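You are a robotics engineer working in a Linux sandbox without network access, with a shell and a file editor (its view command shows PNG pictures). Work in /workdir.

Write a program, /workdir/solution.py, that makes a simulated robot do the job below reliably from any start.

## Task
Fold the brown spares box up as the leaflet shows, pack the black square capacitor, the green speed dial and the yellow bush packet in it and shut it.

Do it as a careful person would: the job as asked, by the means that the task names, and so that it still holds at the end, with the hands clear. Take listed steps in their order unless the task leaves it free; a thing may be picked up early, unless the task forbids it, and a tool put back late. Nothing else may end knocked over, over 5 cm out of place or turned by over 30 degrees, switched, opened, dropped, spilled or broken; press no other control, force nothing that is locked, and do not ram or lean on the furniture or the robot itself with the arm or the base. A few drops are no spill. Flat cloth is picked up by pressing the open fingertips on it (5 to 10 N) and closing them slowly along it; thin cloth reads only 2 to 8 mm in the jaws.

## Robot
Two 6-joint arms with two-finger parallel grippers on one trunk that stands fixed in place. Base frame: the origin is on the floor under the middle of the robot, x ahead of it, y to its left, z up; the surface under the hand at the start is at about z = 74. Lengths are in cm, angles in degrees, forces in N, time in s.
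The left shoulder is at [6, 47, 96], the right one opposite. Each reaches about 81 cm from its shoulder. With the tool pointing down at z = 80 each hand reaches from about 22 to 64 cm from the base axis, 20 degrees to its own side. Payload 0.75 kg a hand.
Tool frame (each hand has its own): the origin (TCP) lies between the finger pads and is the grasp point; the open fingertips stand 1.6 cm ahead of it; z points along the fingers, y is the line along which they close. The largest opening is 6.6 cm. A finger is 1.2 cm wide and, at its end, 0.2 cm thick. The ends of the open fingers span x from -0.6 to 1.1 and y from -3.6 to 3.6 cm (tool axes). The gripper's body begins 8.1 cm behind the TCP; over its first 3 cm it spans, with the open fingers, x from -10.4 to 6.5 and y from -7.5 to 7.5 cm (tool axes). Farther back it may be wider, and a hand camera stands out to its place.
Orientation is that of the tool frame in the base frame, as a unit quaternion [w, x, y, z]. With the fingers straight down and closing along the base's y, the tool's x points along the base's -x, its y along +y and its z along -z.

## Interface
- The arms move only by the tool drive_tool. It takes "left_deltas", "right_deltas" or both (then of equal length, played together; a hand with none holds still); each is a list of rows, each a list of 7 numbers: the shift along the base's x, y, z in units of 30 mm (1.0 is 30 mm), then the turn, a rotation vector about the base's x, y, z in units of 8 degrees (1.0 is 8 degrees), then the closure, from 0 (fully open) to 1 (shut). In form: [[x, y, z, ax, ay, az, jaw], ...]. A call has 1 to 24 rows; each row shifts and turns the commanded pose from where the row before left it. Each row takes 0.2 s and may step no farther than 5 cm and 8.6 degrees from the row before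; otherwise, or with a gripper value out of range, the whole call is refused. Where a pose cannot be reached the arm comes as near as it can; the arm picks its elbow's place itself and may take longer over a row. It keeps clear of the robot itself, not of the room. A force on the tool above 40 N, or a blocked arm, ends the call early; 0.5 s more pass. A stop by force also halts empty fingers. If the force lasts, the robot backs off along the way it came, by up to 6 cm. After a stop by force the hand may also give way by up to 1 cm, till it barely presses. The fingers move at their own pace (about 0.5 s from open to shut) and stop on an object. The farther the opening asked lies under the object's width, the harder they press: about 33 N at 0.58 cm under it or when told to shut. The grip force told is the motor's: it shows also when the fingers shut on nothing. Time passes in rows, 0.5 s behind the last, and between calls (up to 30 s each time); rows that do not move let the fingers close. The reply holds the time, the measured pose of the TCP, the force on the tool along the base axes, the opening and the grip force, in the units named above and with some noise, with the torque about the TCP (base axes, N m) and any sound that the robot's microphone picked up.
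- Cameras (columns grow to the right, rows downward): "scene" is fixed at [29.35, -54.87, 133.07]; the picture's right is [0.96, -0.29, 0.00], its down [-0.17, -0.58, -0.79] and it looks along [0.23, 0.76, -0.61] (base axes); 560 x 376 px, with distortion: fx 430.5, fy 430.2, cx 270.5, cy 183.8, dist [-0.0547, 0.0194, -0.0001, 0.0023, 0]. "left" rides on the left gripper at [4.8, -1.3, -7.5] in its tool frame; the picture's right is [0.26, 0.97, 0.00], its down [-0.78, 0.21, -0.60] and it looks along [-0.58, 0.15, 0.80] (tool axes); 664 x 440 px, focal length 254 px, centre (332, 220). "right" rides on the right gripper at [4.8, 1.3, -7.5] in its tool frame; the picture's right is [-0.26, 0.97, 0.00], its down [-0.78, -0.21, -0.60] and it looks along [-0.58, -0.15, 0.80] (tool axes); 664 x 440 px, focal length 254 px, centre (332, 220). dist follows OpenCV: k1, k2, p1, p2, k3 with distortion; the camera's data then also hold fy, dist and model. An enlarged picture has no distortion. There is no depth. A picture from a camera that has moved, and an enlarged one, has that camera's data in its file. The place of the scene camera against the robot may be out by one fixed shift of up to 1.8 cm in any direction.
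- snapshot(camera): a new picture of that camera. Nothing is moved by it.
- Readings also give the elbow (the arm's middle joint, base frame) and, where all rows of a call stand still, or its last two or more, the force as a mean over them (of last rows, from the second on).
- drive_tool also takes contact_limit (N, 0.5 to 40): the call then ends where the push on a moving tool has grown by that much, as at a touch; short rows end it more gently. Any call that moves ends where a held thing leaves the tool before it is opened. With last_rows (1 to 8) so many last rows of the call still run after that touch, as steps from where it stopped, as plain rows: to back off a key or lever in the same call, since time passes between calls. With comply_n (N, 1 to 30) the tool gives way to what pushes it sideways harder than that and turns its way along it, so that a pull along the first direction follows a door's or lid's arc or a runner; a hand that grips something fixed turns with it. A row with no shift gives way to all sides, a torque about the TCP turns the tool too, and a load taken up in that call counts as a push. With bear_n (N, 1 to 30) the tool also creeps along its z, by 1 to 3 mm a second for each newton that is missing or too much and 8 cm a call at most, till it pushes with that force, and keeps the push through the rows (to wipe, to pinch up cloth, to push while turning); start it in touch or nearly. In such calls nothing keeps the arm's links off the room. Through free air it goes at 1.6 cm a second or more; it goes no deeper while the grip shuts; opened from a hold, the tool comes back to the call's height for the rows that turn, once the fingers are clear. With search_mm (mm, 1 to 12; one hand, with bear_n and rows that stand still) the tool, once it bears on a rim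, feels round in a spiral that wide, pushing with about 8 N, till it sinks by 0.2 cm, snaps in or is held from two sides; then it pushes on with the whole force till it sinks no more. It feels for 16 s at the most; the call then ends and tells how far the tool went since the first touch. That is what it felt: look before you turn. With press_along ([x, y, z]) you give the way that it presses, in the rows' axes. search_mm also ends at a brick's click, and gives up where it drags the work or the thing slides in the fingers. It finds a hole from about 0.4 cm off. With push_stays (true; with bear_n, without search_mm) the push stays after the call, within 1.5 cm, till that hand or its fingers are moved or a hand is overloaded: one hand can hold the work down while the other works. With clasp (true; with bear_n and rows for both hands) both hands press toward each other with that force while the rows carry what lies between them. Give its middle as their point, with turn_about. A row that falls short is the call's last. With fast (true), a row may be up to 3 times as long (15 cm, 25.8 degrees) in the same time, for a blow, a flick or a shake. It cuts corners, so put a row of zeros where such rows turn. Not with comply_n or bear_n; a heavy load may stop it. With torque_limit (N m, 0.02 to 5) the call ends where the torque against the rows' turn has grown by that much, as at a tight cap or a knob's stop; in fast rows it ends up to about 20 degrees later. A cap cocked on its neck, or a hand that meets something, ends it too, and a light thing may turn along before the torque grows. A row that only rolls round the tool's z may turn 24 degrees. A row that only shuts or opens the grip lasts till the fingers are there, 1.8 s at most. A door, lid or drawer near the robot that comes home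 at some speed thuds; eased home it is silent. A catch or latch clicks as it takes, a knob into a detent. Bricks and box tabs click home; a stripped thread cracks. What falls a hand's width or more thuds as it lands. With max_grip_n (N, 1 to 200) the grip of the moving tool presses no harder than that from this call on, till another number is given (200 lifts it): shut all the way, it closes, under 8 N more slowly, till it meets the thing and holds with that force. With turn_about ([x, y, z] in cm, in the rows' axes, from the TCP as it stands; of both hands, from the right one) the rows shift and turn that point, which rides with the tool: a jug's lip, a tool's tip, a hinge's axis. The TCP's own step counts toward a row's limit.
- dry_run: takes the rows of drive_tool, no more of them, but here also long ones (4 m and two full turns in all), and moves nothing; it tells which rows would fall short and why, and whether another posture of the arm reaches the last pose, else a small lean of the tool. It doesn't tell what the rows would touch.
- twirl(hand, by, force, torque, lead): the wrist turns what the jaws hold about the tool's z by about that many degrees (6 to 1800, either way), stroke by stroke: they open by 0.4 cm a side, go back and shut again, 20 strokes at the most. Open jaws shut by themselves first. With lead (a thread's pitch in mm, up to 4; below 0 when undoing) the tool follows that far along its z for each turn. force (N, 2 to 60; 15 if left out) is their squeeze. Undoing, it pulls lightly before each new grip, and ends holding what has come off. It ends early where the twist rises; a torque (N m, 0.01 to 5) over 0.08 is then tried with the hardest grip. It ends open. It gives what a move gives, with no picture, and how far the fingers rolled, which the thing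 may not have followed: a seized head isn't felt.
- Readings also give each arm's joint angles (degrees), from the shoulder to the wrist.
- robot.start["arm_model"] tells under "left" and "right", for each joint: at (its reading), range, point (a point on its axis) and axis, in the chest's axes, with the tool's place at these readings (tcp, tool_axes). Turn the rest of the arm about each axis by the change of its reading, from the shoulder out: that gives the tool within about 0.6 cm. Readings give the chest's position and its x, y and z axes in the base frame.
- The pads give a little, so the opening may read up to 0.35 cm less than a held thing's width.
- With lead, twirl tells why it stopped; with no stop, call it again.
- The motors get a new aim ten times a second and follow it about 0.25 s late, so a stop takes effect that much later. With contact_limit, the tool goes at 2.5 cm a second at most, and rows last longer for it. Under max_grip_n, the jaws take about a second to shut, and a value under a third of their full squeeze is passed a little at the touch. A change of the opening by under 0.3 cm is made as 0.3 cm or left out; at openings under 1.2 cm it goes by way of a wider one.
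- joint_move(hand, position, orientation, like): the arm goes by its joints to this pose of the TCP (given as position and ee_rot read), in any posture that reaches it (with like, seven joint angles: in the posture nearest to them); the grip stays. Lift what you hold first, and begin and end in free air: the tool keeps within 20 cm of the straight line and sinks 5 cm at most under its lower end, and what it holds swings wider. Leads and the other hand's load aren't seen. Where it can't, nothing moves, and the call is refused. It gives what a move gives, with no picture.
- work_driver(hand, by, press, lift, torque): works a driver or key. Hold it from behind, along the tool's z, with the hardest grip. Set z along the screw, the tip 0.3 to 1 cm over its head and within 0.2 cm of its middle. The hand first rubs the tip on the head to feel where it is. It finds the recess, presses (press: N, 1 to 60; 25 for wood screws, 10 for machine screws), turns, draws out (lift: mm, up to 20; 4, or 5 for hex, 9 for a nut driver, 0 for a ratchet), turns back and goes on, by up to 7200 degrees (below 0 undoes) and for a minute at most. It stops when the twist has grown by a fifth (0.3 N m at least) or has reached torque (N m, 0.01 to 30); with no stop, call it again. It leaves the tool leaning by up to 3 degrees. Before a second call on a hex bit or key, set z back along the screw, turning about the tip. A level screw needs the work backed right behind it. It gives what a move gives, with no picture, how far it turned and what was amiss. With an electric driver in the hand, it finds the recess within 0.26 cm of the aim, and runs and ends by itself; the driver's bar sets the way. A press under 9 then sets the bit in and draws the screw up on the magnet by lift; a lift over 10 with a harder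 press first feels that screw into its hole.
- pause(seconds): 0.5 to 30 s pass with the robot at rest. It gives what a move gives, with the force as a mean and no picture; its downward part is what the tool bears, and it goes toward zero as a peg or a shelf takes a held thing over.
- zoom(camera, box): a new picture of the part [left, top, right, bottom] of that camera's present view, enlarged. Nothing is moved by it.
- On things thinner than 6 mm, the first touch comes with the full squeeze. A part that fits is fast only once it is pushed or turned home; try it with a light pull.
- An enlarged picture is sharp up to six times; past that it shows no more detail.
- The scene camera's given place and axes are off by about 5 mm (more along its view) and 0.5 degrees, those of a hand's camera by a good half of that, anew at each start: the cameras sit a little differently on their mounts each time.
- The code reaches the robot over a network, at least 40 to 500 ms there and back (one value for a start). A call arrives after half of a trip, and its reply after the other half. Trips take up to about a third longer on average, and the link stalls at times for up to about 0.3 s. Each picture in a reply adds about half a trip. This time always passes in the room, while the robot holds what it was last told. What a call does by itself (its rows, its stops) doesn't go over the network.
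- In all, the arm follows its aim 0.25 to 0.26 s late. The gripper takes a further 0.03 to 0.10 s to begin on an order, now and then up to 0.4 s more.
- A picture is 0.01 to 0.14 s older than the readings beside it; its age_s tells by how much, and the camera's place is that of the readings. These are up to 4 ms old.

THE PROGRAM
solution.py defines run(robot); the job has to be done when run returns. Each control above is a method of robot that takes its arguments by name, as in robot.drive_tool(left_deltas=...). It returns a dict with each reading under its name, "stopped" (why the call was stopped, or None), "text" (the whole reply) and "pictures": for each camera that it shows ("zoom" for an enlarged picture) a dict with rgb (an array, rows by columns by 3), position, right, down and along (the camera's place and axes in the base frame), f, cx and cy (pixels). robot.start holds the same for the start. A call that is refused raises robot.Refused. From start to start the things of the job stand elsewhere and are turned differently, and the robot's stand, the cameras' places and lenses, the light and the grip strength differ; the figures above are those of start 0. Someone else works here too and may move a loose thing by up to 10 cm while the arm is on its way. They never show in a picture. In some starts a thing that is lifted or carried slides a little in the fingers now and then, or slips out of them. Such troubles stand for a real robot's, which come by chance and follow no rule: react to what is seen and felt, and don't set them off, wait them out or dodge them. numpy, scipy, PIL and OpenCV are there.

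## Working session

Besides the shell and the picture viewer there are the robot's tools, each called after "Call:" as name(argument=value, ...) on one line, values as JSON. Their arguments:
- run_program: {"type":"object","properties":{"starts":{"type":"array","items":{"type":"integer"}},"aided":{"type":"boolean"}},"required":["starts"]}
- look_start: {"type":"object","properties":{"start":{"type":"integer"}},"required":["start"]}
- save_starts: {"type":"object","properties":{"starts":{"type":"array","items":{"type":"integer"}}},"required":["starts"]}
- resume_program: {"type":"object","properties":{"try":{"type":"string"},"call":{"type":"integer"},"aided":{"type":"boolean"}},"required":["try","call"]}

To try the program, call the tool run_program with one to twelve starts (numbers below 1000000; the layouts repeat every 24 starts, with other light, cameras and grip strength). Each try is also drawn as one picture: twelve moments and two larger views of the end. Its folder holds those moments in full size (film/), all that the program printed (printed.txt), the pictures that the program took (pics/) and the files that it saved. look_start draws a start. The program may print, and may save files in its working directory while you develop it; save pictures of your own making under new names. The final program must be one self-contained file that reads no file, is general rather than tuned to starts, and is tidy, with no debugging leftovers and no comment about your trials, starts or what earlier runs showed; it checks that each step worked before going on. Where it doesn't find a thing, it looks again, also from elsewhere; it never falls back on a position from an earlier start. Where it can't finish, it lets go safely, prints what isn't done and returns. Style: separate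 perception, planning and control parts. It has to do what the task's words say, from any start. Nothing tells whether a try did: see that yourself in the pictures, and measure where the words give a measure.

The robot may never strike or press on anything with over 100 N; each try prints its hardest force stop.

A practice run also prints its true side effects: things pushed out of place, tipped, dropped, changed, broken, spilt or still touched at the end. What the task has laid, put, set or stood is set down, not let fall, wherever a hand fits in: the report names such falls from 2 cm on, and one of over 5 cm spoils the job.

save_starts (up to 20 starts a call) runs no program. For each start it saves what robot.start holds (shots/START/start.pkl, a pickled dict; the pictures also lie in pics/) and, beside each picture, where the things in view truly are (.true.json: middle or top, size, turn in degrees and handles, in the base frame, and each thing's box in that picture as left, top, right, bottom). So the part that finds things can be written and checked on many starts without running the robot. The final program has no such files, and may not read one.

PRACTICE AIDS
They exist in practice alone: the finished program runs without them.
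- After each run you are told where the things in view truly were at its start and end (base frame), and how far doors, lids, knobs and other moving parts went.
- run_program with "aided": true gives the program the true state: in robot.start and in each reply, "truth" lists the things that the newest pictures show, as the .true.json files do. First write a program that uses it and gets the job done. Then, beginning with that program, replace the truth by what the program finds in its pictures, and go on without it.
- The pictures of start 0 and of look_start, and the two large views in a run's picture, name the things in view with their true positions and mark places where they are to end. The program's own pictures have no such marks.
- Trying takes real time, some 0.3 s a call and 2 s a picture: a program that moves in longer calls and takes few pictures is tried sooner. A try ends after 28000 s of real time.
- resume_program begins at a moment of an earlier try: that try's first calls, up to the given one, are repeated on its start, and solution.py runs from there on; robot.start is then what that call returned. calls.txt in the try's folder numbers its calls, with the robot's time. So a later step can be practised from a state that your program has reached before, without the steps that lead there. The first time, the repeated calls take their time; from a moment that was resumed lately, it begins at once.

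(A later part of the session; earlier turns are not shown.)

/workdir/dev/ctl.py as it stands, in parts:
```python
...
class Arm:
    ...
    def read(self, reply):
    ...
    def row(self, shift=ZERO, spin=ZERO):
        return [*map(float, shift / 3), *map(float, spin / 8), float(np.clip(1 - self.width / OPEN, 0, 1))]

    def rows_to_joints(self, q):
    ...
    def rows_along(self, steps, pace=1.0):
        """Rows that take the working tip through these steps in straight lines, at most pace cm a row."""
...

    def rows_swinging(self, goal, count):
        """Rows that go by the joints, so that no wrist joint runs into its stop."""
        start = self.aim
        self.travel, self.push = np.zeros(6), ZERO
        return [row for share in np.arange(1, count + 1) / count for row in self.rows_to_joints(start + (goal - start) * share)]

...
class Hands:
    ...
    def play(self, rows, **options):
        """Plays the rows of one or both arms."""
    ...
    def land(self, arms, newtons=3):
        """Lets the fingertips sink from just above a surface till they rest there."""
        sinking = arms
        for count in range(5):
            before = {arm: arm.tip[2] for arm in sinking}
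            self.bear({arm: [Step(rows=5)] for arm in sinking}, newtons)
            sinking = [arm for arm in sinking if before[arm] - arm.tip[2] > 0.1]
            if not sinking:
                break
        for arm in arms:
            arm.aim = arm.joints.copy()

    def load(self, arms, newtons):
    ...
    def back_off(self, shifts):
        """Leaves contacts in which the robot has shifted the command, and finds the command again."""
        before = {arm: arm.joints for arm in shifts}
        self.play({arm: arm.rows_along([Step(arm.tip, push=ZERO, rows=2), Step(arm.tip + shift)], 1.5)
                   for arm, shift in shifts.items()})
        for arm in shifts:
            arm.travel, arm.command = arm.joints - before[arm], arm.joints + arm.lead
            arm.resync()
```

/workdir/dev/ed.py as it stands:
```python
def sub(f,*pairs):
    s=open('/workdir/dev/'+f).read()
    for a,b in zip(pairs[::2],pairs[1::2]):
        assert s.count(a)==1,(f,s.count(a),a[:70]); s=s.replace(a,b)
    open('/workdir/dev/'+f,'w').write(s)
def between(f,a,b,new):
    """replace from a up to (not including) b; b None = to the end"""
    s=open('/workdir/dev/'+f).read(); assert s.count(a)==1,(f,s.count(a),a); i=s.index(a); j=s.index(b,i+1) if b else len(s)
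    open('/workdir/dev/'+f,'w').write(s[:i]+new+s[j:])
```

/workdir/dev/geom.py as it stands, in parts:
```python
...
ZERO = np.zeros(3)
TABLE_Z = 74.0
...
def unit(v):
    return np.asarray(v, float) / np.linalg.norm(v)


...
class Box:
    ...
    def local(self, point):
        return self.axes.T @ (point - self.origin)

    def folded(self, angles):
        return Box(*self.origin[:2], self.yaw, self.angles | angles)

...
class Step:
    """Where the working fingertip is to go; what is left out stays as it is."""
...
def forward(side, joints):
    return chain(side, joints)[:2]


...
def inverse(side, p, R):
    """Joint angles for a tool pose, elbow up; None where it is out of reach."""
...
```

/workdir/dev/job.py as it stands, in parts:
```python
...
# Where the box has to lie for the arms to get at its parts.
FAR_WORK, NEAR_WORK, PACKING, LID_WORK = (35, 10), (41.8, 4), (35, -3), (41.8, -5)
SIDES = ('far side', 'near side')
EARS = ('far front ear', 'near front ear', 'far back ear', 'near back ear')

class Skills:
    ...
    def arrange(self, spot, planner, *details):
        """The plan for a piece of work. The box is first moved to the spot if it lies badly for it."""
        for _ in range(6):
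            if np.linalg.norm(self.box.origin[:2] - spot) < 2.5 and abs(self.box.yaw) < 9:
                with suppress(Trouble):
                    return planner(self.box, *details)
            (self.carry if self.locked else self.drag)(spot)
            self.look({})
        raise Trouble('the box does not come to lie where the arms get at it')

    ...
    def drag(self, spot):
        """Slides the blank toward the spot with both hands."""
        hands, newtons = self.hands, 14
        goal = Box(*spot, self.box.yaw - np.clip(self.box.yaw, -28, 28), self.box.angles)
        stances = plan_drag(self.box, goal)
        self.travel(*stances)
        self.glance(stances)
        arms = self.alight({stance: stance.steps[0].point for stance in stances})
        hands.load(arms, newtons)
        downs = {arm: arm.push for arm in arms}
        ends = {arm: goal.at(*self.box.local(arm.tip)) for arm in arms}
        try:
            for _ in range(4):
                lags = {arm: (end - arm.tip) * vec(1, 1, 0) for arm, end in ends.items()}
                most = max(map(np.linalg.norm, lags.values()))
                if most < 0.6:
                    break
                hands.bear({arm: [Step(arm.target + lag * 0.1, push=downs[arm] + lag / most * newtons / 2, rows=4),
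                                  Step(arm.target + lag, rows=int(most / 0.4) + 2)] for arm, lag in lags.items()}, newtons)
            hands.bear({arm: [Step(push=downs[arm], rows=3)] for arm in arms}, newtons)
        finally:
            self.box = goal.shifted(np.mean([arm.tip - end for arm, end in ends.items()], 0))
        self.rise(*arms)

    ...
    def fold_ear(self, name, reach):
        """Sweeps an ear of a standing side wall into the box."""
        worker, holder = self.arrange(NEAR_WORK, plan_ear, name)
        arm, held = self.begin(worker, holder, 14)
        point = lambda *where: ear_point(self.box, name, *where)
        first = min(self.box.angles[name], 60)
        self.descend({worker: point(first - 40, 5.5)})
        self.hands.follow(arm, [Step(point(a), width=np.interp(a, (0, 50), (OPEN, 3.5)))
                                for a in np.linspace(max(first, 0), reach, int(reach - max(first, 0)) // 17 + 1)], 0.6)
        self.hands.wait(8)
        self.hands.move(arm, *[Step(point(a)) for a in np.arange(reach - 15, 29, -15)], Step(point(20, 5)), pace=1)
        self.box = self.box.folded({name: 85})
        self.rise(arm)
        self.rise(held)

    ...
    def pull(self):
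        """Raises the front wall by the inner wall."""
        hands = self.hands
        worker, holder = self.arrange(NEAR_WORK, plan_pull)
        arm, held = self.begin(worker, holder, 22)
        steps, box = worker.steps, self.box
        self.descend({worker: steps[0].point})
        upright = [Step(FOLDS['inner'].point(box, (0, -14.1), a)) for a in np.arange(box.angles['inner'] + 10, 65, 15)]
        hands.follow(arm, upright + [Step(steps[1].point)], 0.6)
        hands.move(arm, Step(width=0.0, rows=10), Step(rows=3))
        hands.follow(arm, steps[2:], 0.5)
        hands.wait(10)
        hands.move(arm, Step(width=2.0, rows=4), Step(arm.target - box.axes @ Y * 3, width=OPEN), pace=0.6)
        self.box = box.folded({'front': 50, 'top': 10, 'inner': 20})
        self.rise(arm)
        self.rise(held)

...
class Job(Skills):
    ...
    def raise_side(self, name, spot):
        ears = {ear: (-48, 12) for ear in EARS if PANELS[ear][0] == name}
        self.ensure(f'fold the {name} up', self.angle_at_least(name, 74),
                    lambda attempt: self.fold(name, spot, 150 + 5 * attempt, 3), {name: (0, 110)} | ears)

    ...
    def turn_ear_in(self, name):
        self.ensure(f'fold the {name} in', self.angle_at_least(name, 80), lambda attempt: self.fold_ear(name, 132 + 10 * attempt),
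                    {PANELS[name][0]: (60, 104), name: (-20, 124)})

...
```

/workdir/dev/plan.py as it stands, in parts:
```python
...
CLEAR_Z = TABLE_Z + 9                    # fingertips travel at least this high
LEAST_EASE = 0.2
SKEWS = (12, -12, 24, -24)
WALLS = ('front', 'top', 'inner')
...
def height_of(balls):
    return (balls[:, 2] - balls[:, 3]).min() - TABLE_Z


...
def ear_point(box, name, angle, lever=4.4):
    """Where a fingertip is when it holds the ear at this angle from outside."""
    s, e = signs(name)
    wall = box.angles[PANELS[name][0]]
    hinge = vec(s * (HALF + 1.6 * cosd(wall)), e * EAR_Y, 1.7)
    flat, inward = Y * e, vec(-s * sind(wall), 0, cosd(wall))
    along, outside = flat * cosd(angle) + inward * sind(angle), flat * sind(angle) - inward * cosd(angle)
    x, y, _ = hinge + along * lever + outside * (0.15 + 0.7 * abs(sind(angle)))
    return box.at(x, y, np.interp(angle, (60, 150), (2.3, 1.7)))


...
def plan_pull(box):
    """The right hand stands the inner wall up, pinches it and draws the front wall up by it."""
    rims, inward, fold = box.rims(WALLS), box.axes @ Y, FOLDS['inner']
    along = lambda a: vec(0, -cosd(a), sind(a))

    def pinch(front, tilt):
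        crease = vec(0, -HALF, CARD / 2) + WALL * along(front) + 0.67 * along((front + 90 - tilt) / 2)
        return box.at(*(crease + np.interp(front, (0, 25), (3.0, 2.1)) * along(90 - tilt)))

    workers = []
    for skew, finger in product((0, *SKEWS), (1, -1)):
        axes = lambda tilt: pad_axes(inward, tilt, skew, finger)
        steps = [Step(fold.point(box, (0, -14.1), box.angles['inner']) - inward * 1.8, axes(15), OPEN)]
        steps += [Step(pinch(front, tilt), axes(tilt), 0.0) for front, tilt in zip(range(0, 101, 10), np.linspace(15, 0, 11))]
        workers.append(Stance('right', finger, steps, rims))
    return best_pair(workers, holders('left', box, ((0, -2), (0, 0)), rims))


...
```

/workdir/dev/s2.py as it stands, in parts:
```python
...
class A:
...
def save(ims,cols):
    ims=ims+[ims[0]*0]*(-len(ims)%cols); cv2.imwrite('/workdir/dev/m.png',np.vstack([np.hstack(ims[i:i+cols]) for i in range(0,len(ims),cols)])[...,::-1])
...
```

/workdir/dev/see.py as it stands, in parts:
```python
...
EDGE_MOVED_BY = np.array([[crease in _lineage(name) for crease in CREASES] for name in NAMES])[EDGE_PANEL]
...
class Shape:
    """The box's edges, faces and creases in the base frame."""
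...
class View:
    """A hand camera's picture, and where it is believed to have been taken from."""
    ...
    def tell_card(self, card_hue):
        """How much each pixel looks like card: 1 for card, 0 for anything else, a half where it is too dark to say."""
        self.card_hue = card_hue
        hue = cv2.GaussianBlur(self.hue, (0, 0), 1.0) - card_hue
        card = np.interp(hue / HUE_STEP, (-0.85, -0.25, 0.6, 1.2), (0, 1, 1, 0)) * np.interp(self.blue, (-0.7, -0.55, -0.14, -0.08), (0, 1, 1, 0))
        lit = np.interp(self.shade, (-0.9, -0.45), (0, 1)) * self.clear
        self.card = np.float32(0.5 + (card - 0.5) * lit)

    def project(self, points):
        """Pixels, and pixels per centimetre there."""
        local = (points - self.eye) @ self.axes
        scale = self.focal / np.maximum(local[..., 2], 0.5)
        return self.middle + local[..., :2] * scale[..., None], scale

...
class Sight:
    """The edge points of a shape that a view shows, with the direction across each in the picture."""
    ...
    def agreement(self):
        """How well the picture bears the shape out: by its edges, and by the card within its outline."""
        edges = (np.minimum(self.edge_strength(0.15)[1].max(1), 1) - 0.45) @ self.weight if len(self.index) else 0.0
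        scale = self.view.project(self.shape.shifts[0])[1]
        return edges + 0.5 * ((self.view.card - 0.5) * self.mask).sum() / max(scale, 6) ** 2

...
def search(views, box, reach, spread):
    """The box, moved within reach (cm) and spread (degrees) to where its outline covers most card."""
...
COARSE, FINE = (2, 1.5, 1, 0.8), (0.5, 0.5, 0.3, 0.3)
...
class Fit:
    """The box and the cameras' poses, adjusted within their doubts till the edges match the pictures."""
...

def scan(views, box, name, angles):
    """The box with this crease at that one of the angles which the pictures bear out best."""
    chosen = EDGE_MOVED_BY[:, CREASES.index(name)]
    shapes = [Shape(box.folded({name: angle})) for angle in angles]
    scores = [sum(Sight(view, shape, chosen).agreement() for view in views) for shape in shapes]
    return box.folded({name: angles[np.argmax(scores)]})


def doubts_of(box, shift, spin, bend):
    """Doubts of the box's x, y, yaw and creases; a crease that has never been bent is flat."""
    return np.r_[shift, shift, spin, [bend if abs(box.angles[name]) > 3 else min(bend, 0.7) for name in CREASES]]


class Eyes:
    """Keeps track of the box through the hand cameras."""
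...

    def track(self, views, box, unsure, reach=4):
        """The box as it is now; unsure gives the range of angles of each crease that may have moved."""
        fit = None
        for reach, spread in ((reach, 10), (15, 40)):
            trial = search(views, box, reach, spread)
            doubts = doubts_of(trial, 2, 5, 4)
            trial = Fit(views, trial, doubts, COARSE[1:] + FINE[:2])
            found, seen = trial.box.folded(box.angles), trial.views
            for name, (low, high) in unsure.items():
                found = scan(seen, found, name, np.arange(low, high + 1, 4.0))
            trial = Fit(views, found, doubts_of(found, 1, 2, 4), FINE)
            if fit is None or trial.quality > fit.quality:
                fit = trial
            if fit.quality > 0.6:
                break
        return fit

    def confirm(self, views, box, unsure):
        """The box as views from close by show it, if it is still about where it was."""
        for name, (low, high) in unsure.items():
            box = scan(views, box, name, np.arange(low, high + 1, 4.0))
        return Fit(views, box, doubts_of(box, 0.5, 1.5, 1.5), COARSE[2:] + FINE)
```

```bash
cd /workdir/dev; python - <<'E'
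from ed import *
sub('ctl.py','''        for arm in arms:
            arm.aim = arm.joints.copy()
''','''        for arm in arms:
            arm.aim, arm.command = arm.joints.copy(), arm.joints + arm.lead
''','''    def rows_swinging(''','''    def rows_relaxing(self, leaving):
        """Rows that take the strain off a tip in contact, but for that along the way by which it will leave."""
        lag, axes = self.tip - self.target, forward(self.side, self.aim)[1]
        q = inverse(self.side, self.tip - leaving * (lag @ leaving) - axes @ self.offset, axes)
        self.aim, self.push = self.aim if q is None else q, ZERO
        return self.rows_to_joints(self.aim) + [self.row()]

    def rows_swinging(''',
'''        self.play({arm: arm.rows_along([Step(arm.tip, push=ZERO, rows=2), Step(arm.tip + shift)], 1.5)
''','''        self.play({arm: arm.rows_relaxing(unit(shift)) + arm.rows_along([Step(arm.target + shift)], 1.5)
''')
sub('plan.py','''    return (balls[:, 2] - balls[:, 3]).min() - TABLE_Z
''','''    """How high the balls stay over the table, and over whatever may stand beside the stretch that the box needs."""
    beside = np.maximum(WORK_Y[0] - balls[:, 1], balls[:, 1] - WORK_Y[1])
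    return np.minimum(balls[:, 2] - TABLE_Z, np.hypot(np.minimum(beside, 0), np.maximum(balls[:, 2] - TABLE_Z - CLUTTER, 0))).__sub__(balls[:, 3]).min()
'''.replace('np.minimum(balls[:, 2] - TABLE_Z, np.hypot(np.minimum(beside, 0), np.maximum(balls[:, 2] - TABLE_Z - CLUTTER, 0))).__sub__(balls[:, 3]).min()','(np.minimum(height, np.hypot(np.minimum(beside, 0), np.maximum(height - clutter, 0))) - balls[:, 3]).min()').replace('    return (np.min','    height, clutter = balls[:, 2] - TABLE_Z, np.where(balls[:, 1] > 0, 8.5, 5.0)\n    return (np.min'),
"LEAST_EASE = 0.2\n","WORK_Y = (-24, 50)                       # the stretch of the table that is free\nLEAST_EASE = 0.2\n",
"np.interp(angle, (60, 150), (2.3, 1.7))","np.interp(angle, (10, 60, 150), (3.3, 2.3, 1.7))",
"zip(range(0, 101, 10), np.linspace(15, 0, 11))","zip(np.linspace(0, 84, 9), np.linspace(15, 2, 9))")
sub('job.py',"FAR_WORK, NEAR_WORK, PACKING, LID_WORK = (35, 10), (41.8, 4), (35, -3), (41.8, -5)","FAR_WORK, NEAR_WORK, WALL_WORK, PACKING, LID_WORK = (34.5, 9.5), (41.6, 2), (40.3, 2), (35, -3), (41.8, -5)",
"- spot) < 2.5 and","- spot) < 4 and",
'''        hands.load(arms, newtons)
        downs = {arm: arm.push for arm in arms}
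        ends = {arm: goal.at(*self.box.local(arm.tip)) for arm in arms}
''','''        ends = {arm: goal.at(*self.box.local(arm.tip)) for arm in arms}
        hands.load(arms, newtons)
        downs = {arm: arm.push for arm in arms}
''',"150 + 5 * attempt, 3)","152 + 5 * attempt, 10)","self.fold_ear(name, 132 + 10 * attempt)","self.fold_ear(name, EARS[name] + 10 * attempt)",
"EARS = ('far front ear', 'near front ear', 'far back ear', 'near back ear')","EARS = {'far front ear': 140, 'near front ear': 132, 'far back ear': 133, 'near back ear': 131}     # how far each is swept")
s=open('job.py').read().replace('self.arrange(NEAR_WORK','self.arrange(WALL_WORK'); open('job.py','w').write(s)
E
cat > s4.py <<'E'
from s2 import *
import glob,os
from multiprocessing import Pool
short=lambda k:''.join(w[0] for w in k.split()) if ' ' in k else k
def unpack(p):
    a=A(); a.side,a.joints,a.error,a.opening=p['side'],p['joints'],np.zeros(6),p['opening']
    v=View(dict(rgb=cv2.imdecode(p['png'],1),f=p['f'],cx=p['c'][0],cy=p['c'][1],position=p['eye'],along=p['axes'][:,2],down=p['axes'][:,1]),a,np.zeros(6)); v.tell_card(p['hue']); return v
def load(f):
    d=pickle.load(open(f,'rb')); d['views']=[unpack(p) for p in d['views']]; return d
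def files(pat,kind='look'):
    return [f for f in sorted(glob.glob(f'/workdir/runs/{pat}/views/*.pkl')) if pickle.load(open(f,'rb'))['kind']==kind]
def at(run,call):
    return min(glob.glob(f'/workdir/runs/{run}*/views/*.pkl'),key=lambda f:abs(int(f[-8:-4])-call))
def picture(v,boxes,half=(165,110),S=2):
    c=v.project(boxes[0].at(0,-2,2))[0]; x0,y0=int(np.clip(c[0]-half[0],0,664-2*half[0])),int(np.clip(c[1]-half[1],0,440-2*half[1]))
    im=cv2.resize(v.rgb,None,fx=S,fy=S,interpolation=cv2.INTER_CUBIC)
    for b,col in zip(boxes,((0,255,0),(255,0,0))):
        for p in Sight(v,Shape(b)).pixels: cv2.circle(im,tuple(np.int32((p+0.5)*S)),1,col,-1)
    return im[y0*S:(y0+2*half[1])*S,x0*S:(x0+2*half[0])*S]
if __name__=='__main__':
    ims=[]
    for a in sys.argv[1:]:
        d=load(at(*[f(x) for f,x in zip((str,int),a.split(':'))])); t=d['truth']
        fit=Fit(d['views'],t,doubts_of(t,1,2,0.01),FINE)
        ims+=[picture(v,[fit.box]) for v in fit.views]
    save(ims,2)
E
python s4.py 073_start10:478 073_start18:391 073_start10:580
```

```text
(no output)
```

View /workdir/dev/m.png

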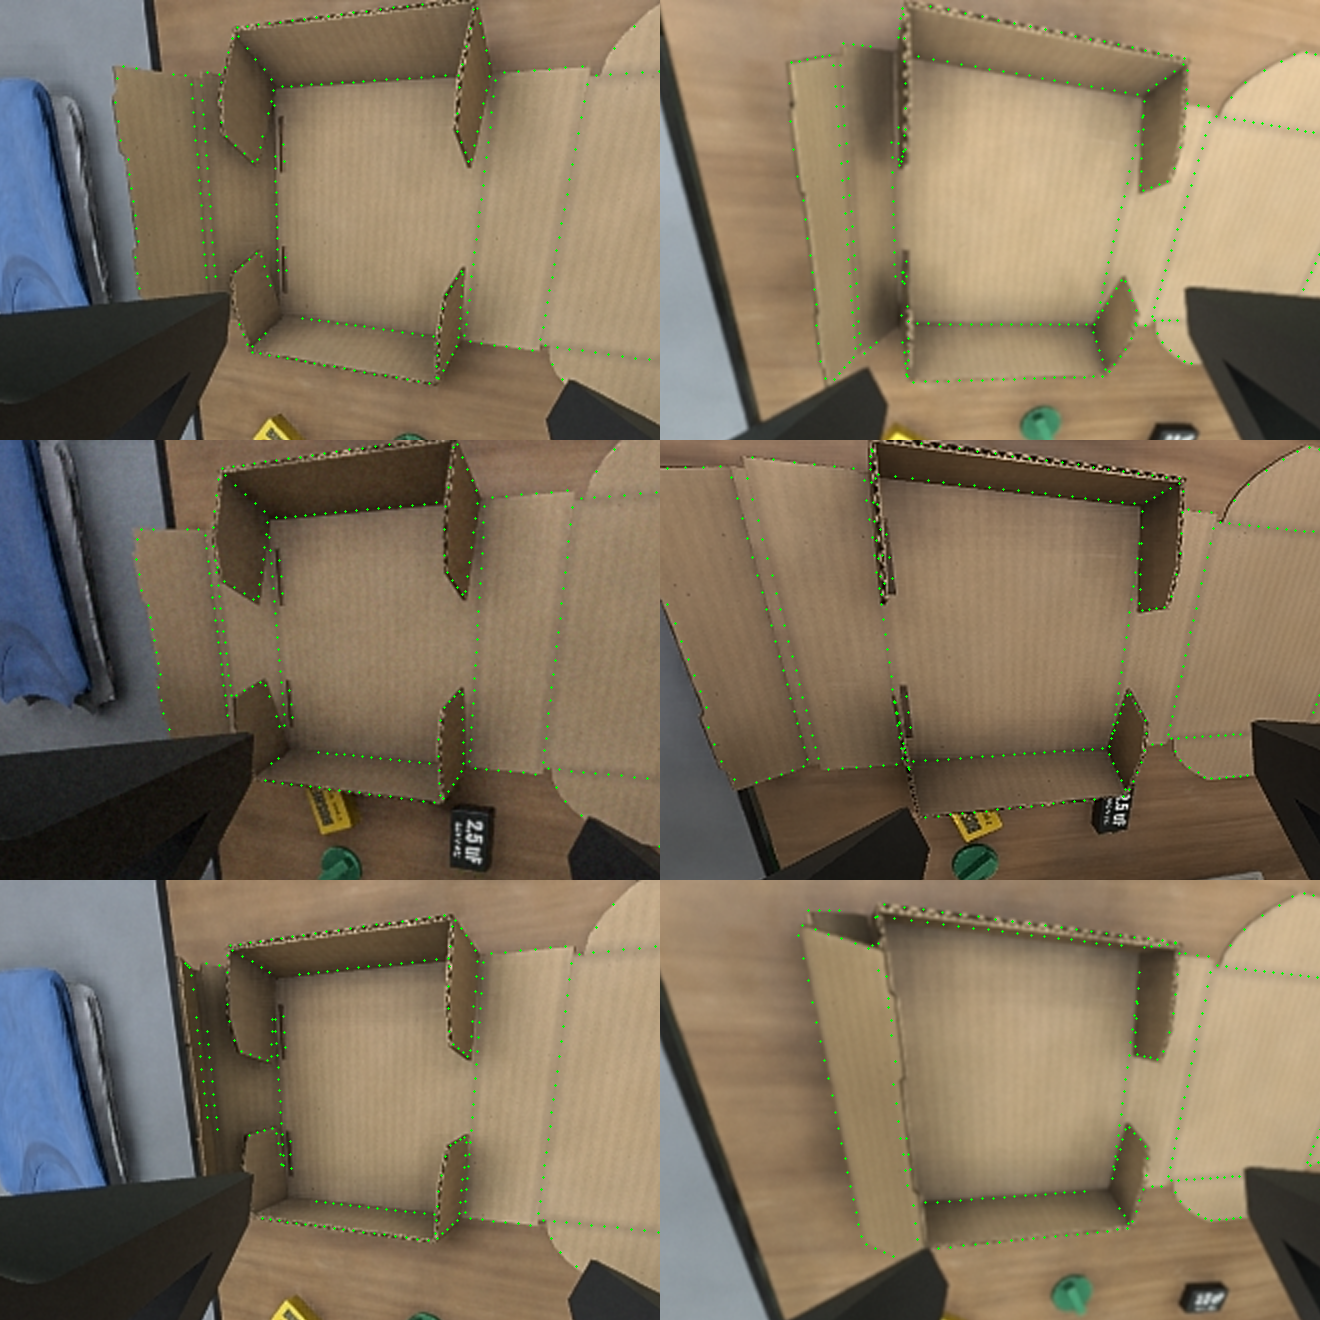

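```bash
cd /workdir/dev; cat > s5.py <<'E'
from s4 import *
def one(f):
    d=load(f); t=d['truth']; t0=time.time()
    prior=d['prior']; unsure=dict(d['unsure'])
    E=Eyes(None,{}); fit=E.track(d['views'],prior,unsure) if d['kind']=='look' else E.confirm(d['views'],prior,unsure); e=fit.box
    return f,{k:(t.angles[k],e.angles[k]-t.angles[k]) for k in CREASES},np.r_[e.origin[:2]-t.origin[:2],e.yaw-t.yaw],fit.quality,time.time()-t0
if __name__=='__main__':
    F=[f for p in sys.argv[1].split(',') for f in files(p,sys.argv[2] if len(sys.argv)>2 else 'look')]
    R=Pool(2).map(one,F)
    print(len(R),'time %.2f'%np.mean([r[4] for r in R]),'pose rms',np.sqrt(np.mean([r[2]**2 for r in R],0)),'q',np.percentile([r[3] for r in R],[0,5,50]))
    for k in CREASES:
        e=np.array([r[1][k][1] for r in R if r[1][k][0]>16])
        if len(e): print(f'{short(k)}: n{len(e)} {np.median(e):+.1f}±{np.percentile(abs(e-np.median(e)),90):.1f}',end=' | ')
    print()
    for f,a,p,q,_ in R:
        bad=[f'{short(k)}={v:.0f}({e:+.0f})' for k,(v,e) in a.items() if abs(e)>(6 if v>16 else 11)]
        if bad or abs(p[:2]).max()>0.7 or abs(p[2])>2.5: print(f[14:-15]+':'+f[-8:-4],p.round(1),'q%.2f'%q,*bad)
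E
export OMP_NUM_THREADS=1; python - <<'E'
from ed import *
between('see.py','    def track(','    def confirm(','''    def track(self, views, box, unsure):
        """The box as it is now; unsure gives the range of angles of each crease that may have been bent."""
        best = None
        for reach, spread in ((4, 10), (15, 40)):
            found = search(views, box, reach, spread)
            fit = Fit(views, found, doubts_of(found, 2, 5, 4), COARSE[1:] + FINE[:2])
            found = rescan(fit.views, fit.box.folded(box.angles), unsure)
            fit = Fit(views, found, doubts_of(found, 1, 2, 3), FINE)
            best = max(best or fit, fit, key=lambda fit: fit.quality)
            if best.quality > 0.6:
                break
        return best

''')
sub('see.py','''        for name, (low, high) in unsure.items():
            box = scan(views, box, name, np.arange(low, high + 1, 4.0))
        return Fit''','''        box = rescan(views, box, unsure)
        return Fit''')
between('see.py','def scan(','def doubts_of(','''def scan(views, box, name, options):
    """The box with that one of the optional angles, at this crease and beyond it, which the pictures bear out best."""
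    chosen = EDGE_MOVED_BY[:, CREASES.index(name)]
    boxes = [box.folded(angles) for angles in options]
    return max(boxes, key=lambda box: sum(Sight(view, shape, chosen).agreement() for shape in [Shape(box)] for view in views))


def rescan(views, box, unsure):
    """Tries the unsure creases through their ranges, and the standing side walls, which are easily pushed."""
    span = lambda name, step: np.arange(unsure[name][0], unsure[name][1] + 1, step)
    unsure = {name: (60, 100) for name in ('near side', 'far side') if box.angles[name] > 50} | unsure
    for outer, beyond in (('front', 'inner'), ('back', 'lid')):
        if outer in unsure and beyond in unsure:
            box = scan(views, box, outer, [{outer: a, beyond: b} for a in span(outer, 6.0) for b in span(beyond, 10.0)])
    for name in sorted(unsure, key=CREASES.index):
        box = scan(views, box, name, [{name: angle} for angle in span(name, 3.0)])
    return box


''')
sub('see.py',"[bend if abs(box.angles[name]) > 3 else min(bend, 0.7) for name in CREASES]","[bend if abs(box.angles[name]) > 3 and name != 'top' else min(bend, 0.7) for name in CREASES]")
sub('job.py',"{'front': 50, 'top': 10, 'inner': 20}","{'front': 50, 'top': 2, 'inner': 20}")
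E
python s5.py '073*'
```

```text
79 time 0.43 pose rms [0.12 0.11 0.48] q [0.56 0.74 0.83]
front: n17 -0.4±1.9 | top: n1 +2.2±0.0 | inner: n54 -2.8±6.0 | ns: n57 +3.9±6.6 | nfe: n40 -1.2±1.7 | nbe: n32 +1.1±2.0 | fs: n71 +0.2±1.5 | ffe: n48 -0.7±3.4 | fbe: n36 +0.7±1.7 | 
073_start10:0579 [0.2 0.1 0.3] q0.69 inner=64(-60)
073_start18:0273 [ 0.2  0.1 -0. ] q0.76 inner=39(-6)
073_start18:0300 [ 0.1  0.1 -0.1] q0.79 ffe=86(+7)
073_start18:0331 [0.2 0.1 0.8] q0.86 ns=76(+10)
073_start18:0472 [0.1 0.1 0.5] q0.56 inner=27(-12)
073_start18:0491 [ 0.2 -0.1  0.5] q0.79 ns=67(+21)
073_start21:0148 [ 0.   0.2 -0.5] q0.98 inner=30(-6)
073_start21:0311 [-0.1  0.1  0.2] q0.86 ns=82(+6)
073_start21:0340 [0.  0.2 0.3] q0.89 ns=73(+14)
073_start21:0370 [0.1 0.2 0.3] q0.87 ns=73(+14)
073_start21:0485 [ 0.   0.2 -0.3] q0.88 ns=69(+20)
073_start3:0527 [ 0.1  0.  -0.5] q0.75 front=65(-29) inner=5(+45)
```

```bash
cd /workdir; ls; ls dev; wc -l dev/*.py *.py 2>/dev/null
```

```text
dev
pics
runs
shots
solution.py
start0
C
L
M
__pycache__
a.png
all0.png
all1.png
b.png
cal.pkl
chk.py
ctl.py
ctl_old.py
dbg.py
dbg_old.py
e.py
e1.py
e10.py
e11.py
e12.py
e13.py
e14.py
e15.py
e2.py
e3.py
e4.py
e5.py
e6.py
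e7.py
e8.py
e9.py
ed.py
geo.py
geom.py
job.py
job_old.py
kin.py
lay.py
lib0.py
lib1.py
lib2.py
lib3.py
m.png
mont.py
o1.txt
o2.txt
opt.py
plan.py
plan_old.py
s1.py
s2.py
s3.py
s4.py
s5.py
see.py
t.py
t2.py
vis0.py
    50 dev/chk.py
   229 dev/ctl.py
   221 dev/ctl_old.py
    97 dev/dbg.py
    45 dev/dbg_old.py
    10 dev/e.py
    16 dev/e1.py
    21 dev/e10.py
    40 dev/e11.py
    16 dev/e12.py
    20 dev/e13.py
    20 dev/e14.py
    12 dev/e15.py
    20 dev/e2.py
    30 dev/e3.py
    30 dev/e4.py
    30 dev/e5.py
    22 dev/e6.py
    32 dev/e7.py
    29 dev/e8.py
    20 dev/e9.py
     9 dev/ed.py
    24 dev/geo.py
   254 dev/geom.py
   342 dev/job.py
   356 dev/job_old.py
    39 dev/kin.py
    13 dev/lay.py
    63 dev/lib0.py
    81 dev/lib1.py
    38 dev/lib2.py
   153 dev/lib3.py
    12 dev/mont.py
    38 dev/opt.py
   441 dev/plan.py
   106 dev/plan_old.py
    20 dev/s1.py
    26 dev/s2.py
    27 dev/s3.py
    26 dev/s4.py
    17 dev/s5.py
   379 dev/see.py
    16 dev/t.py
    13 dev/t2.py
    14 dev/vis0.py
     4 solution.py
  3521 total
```

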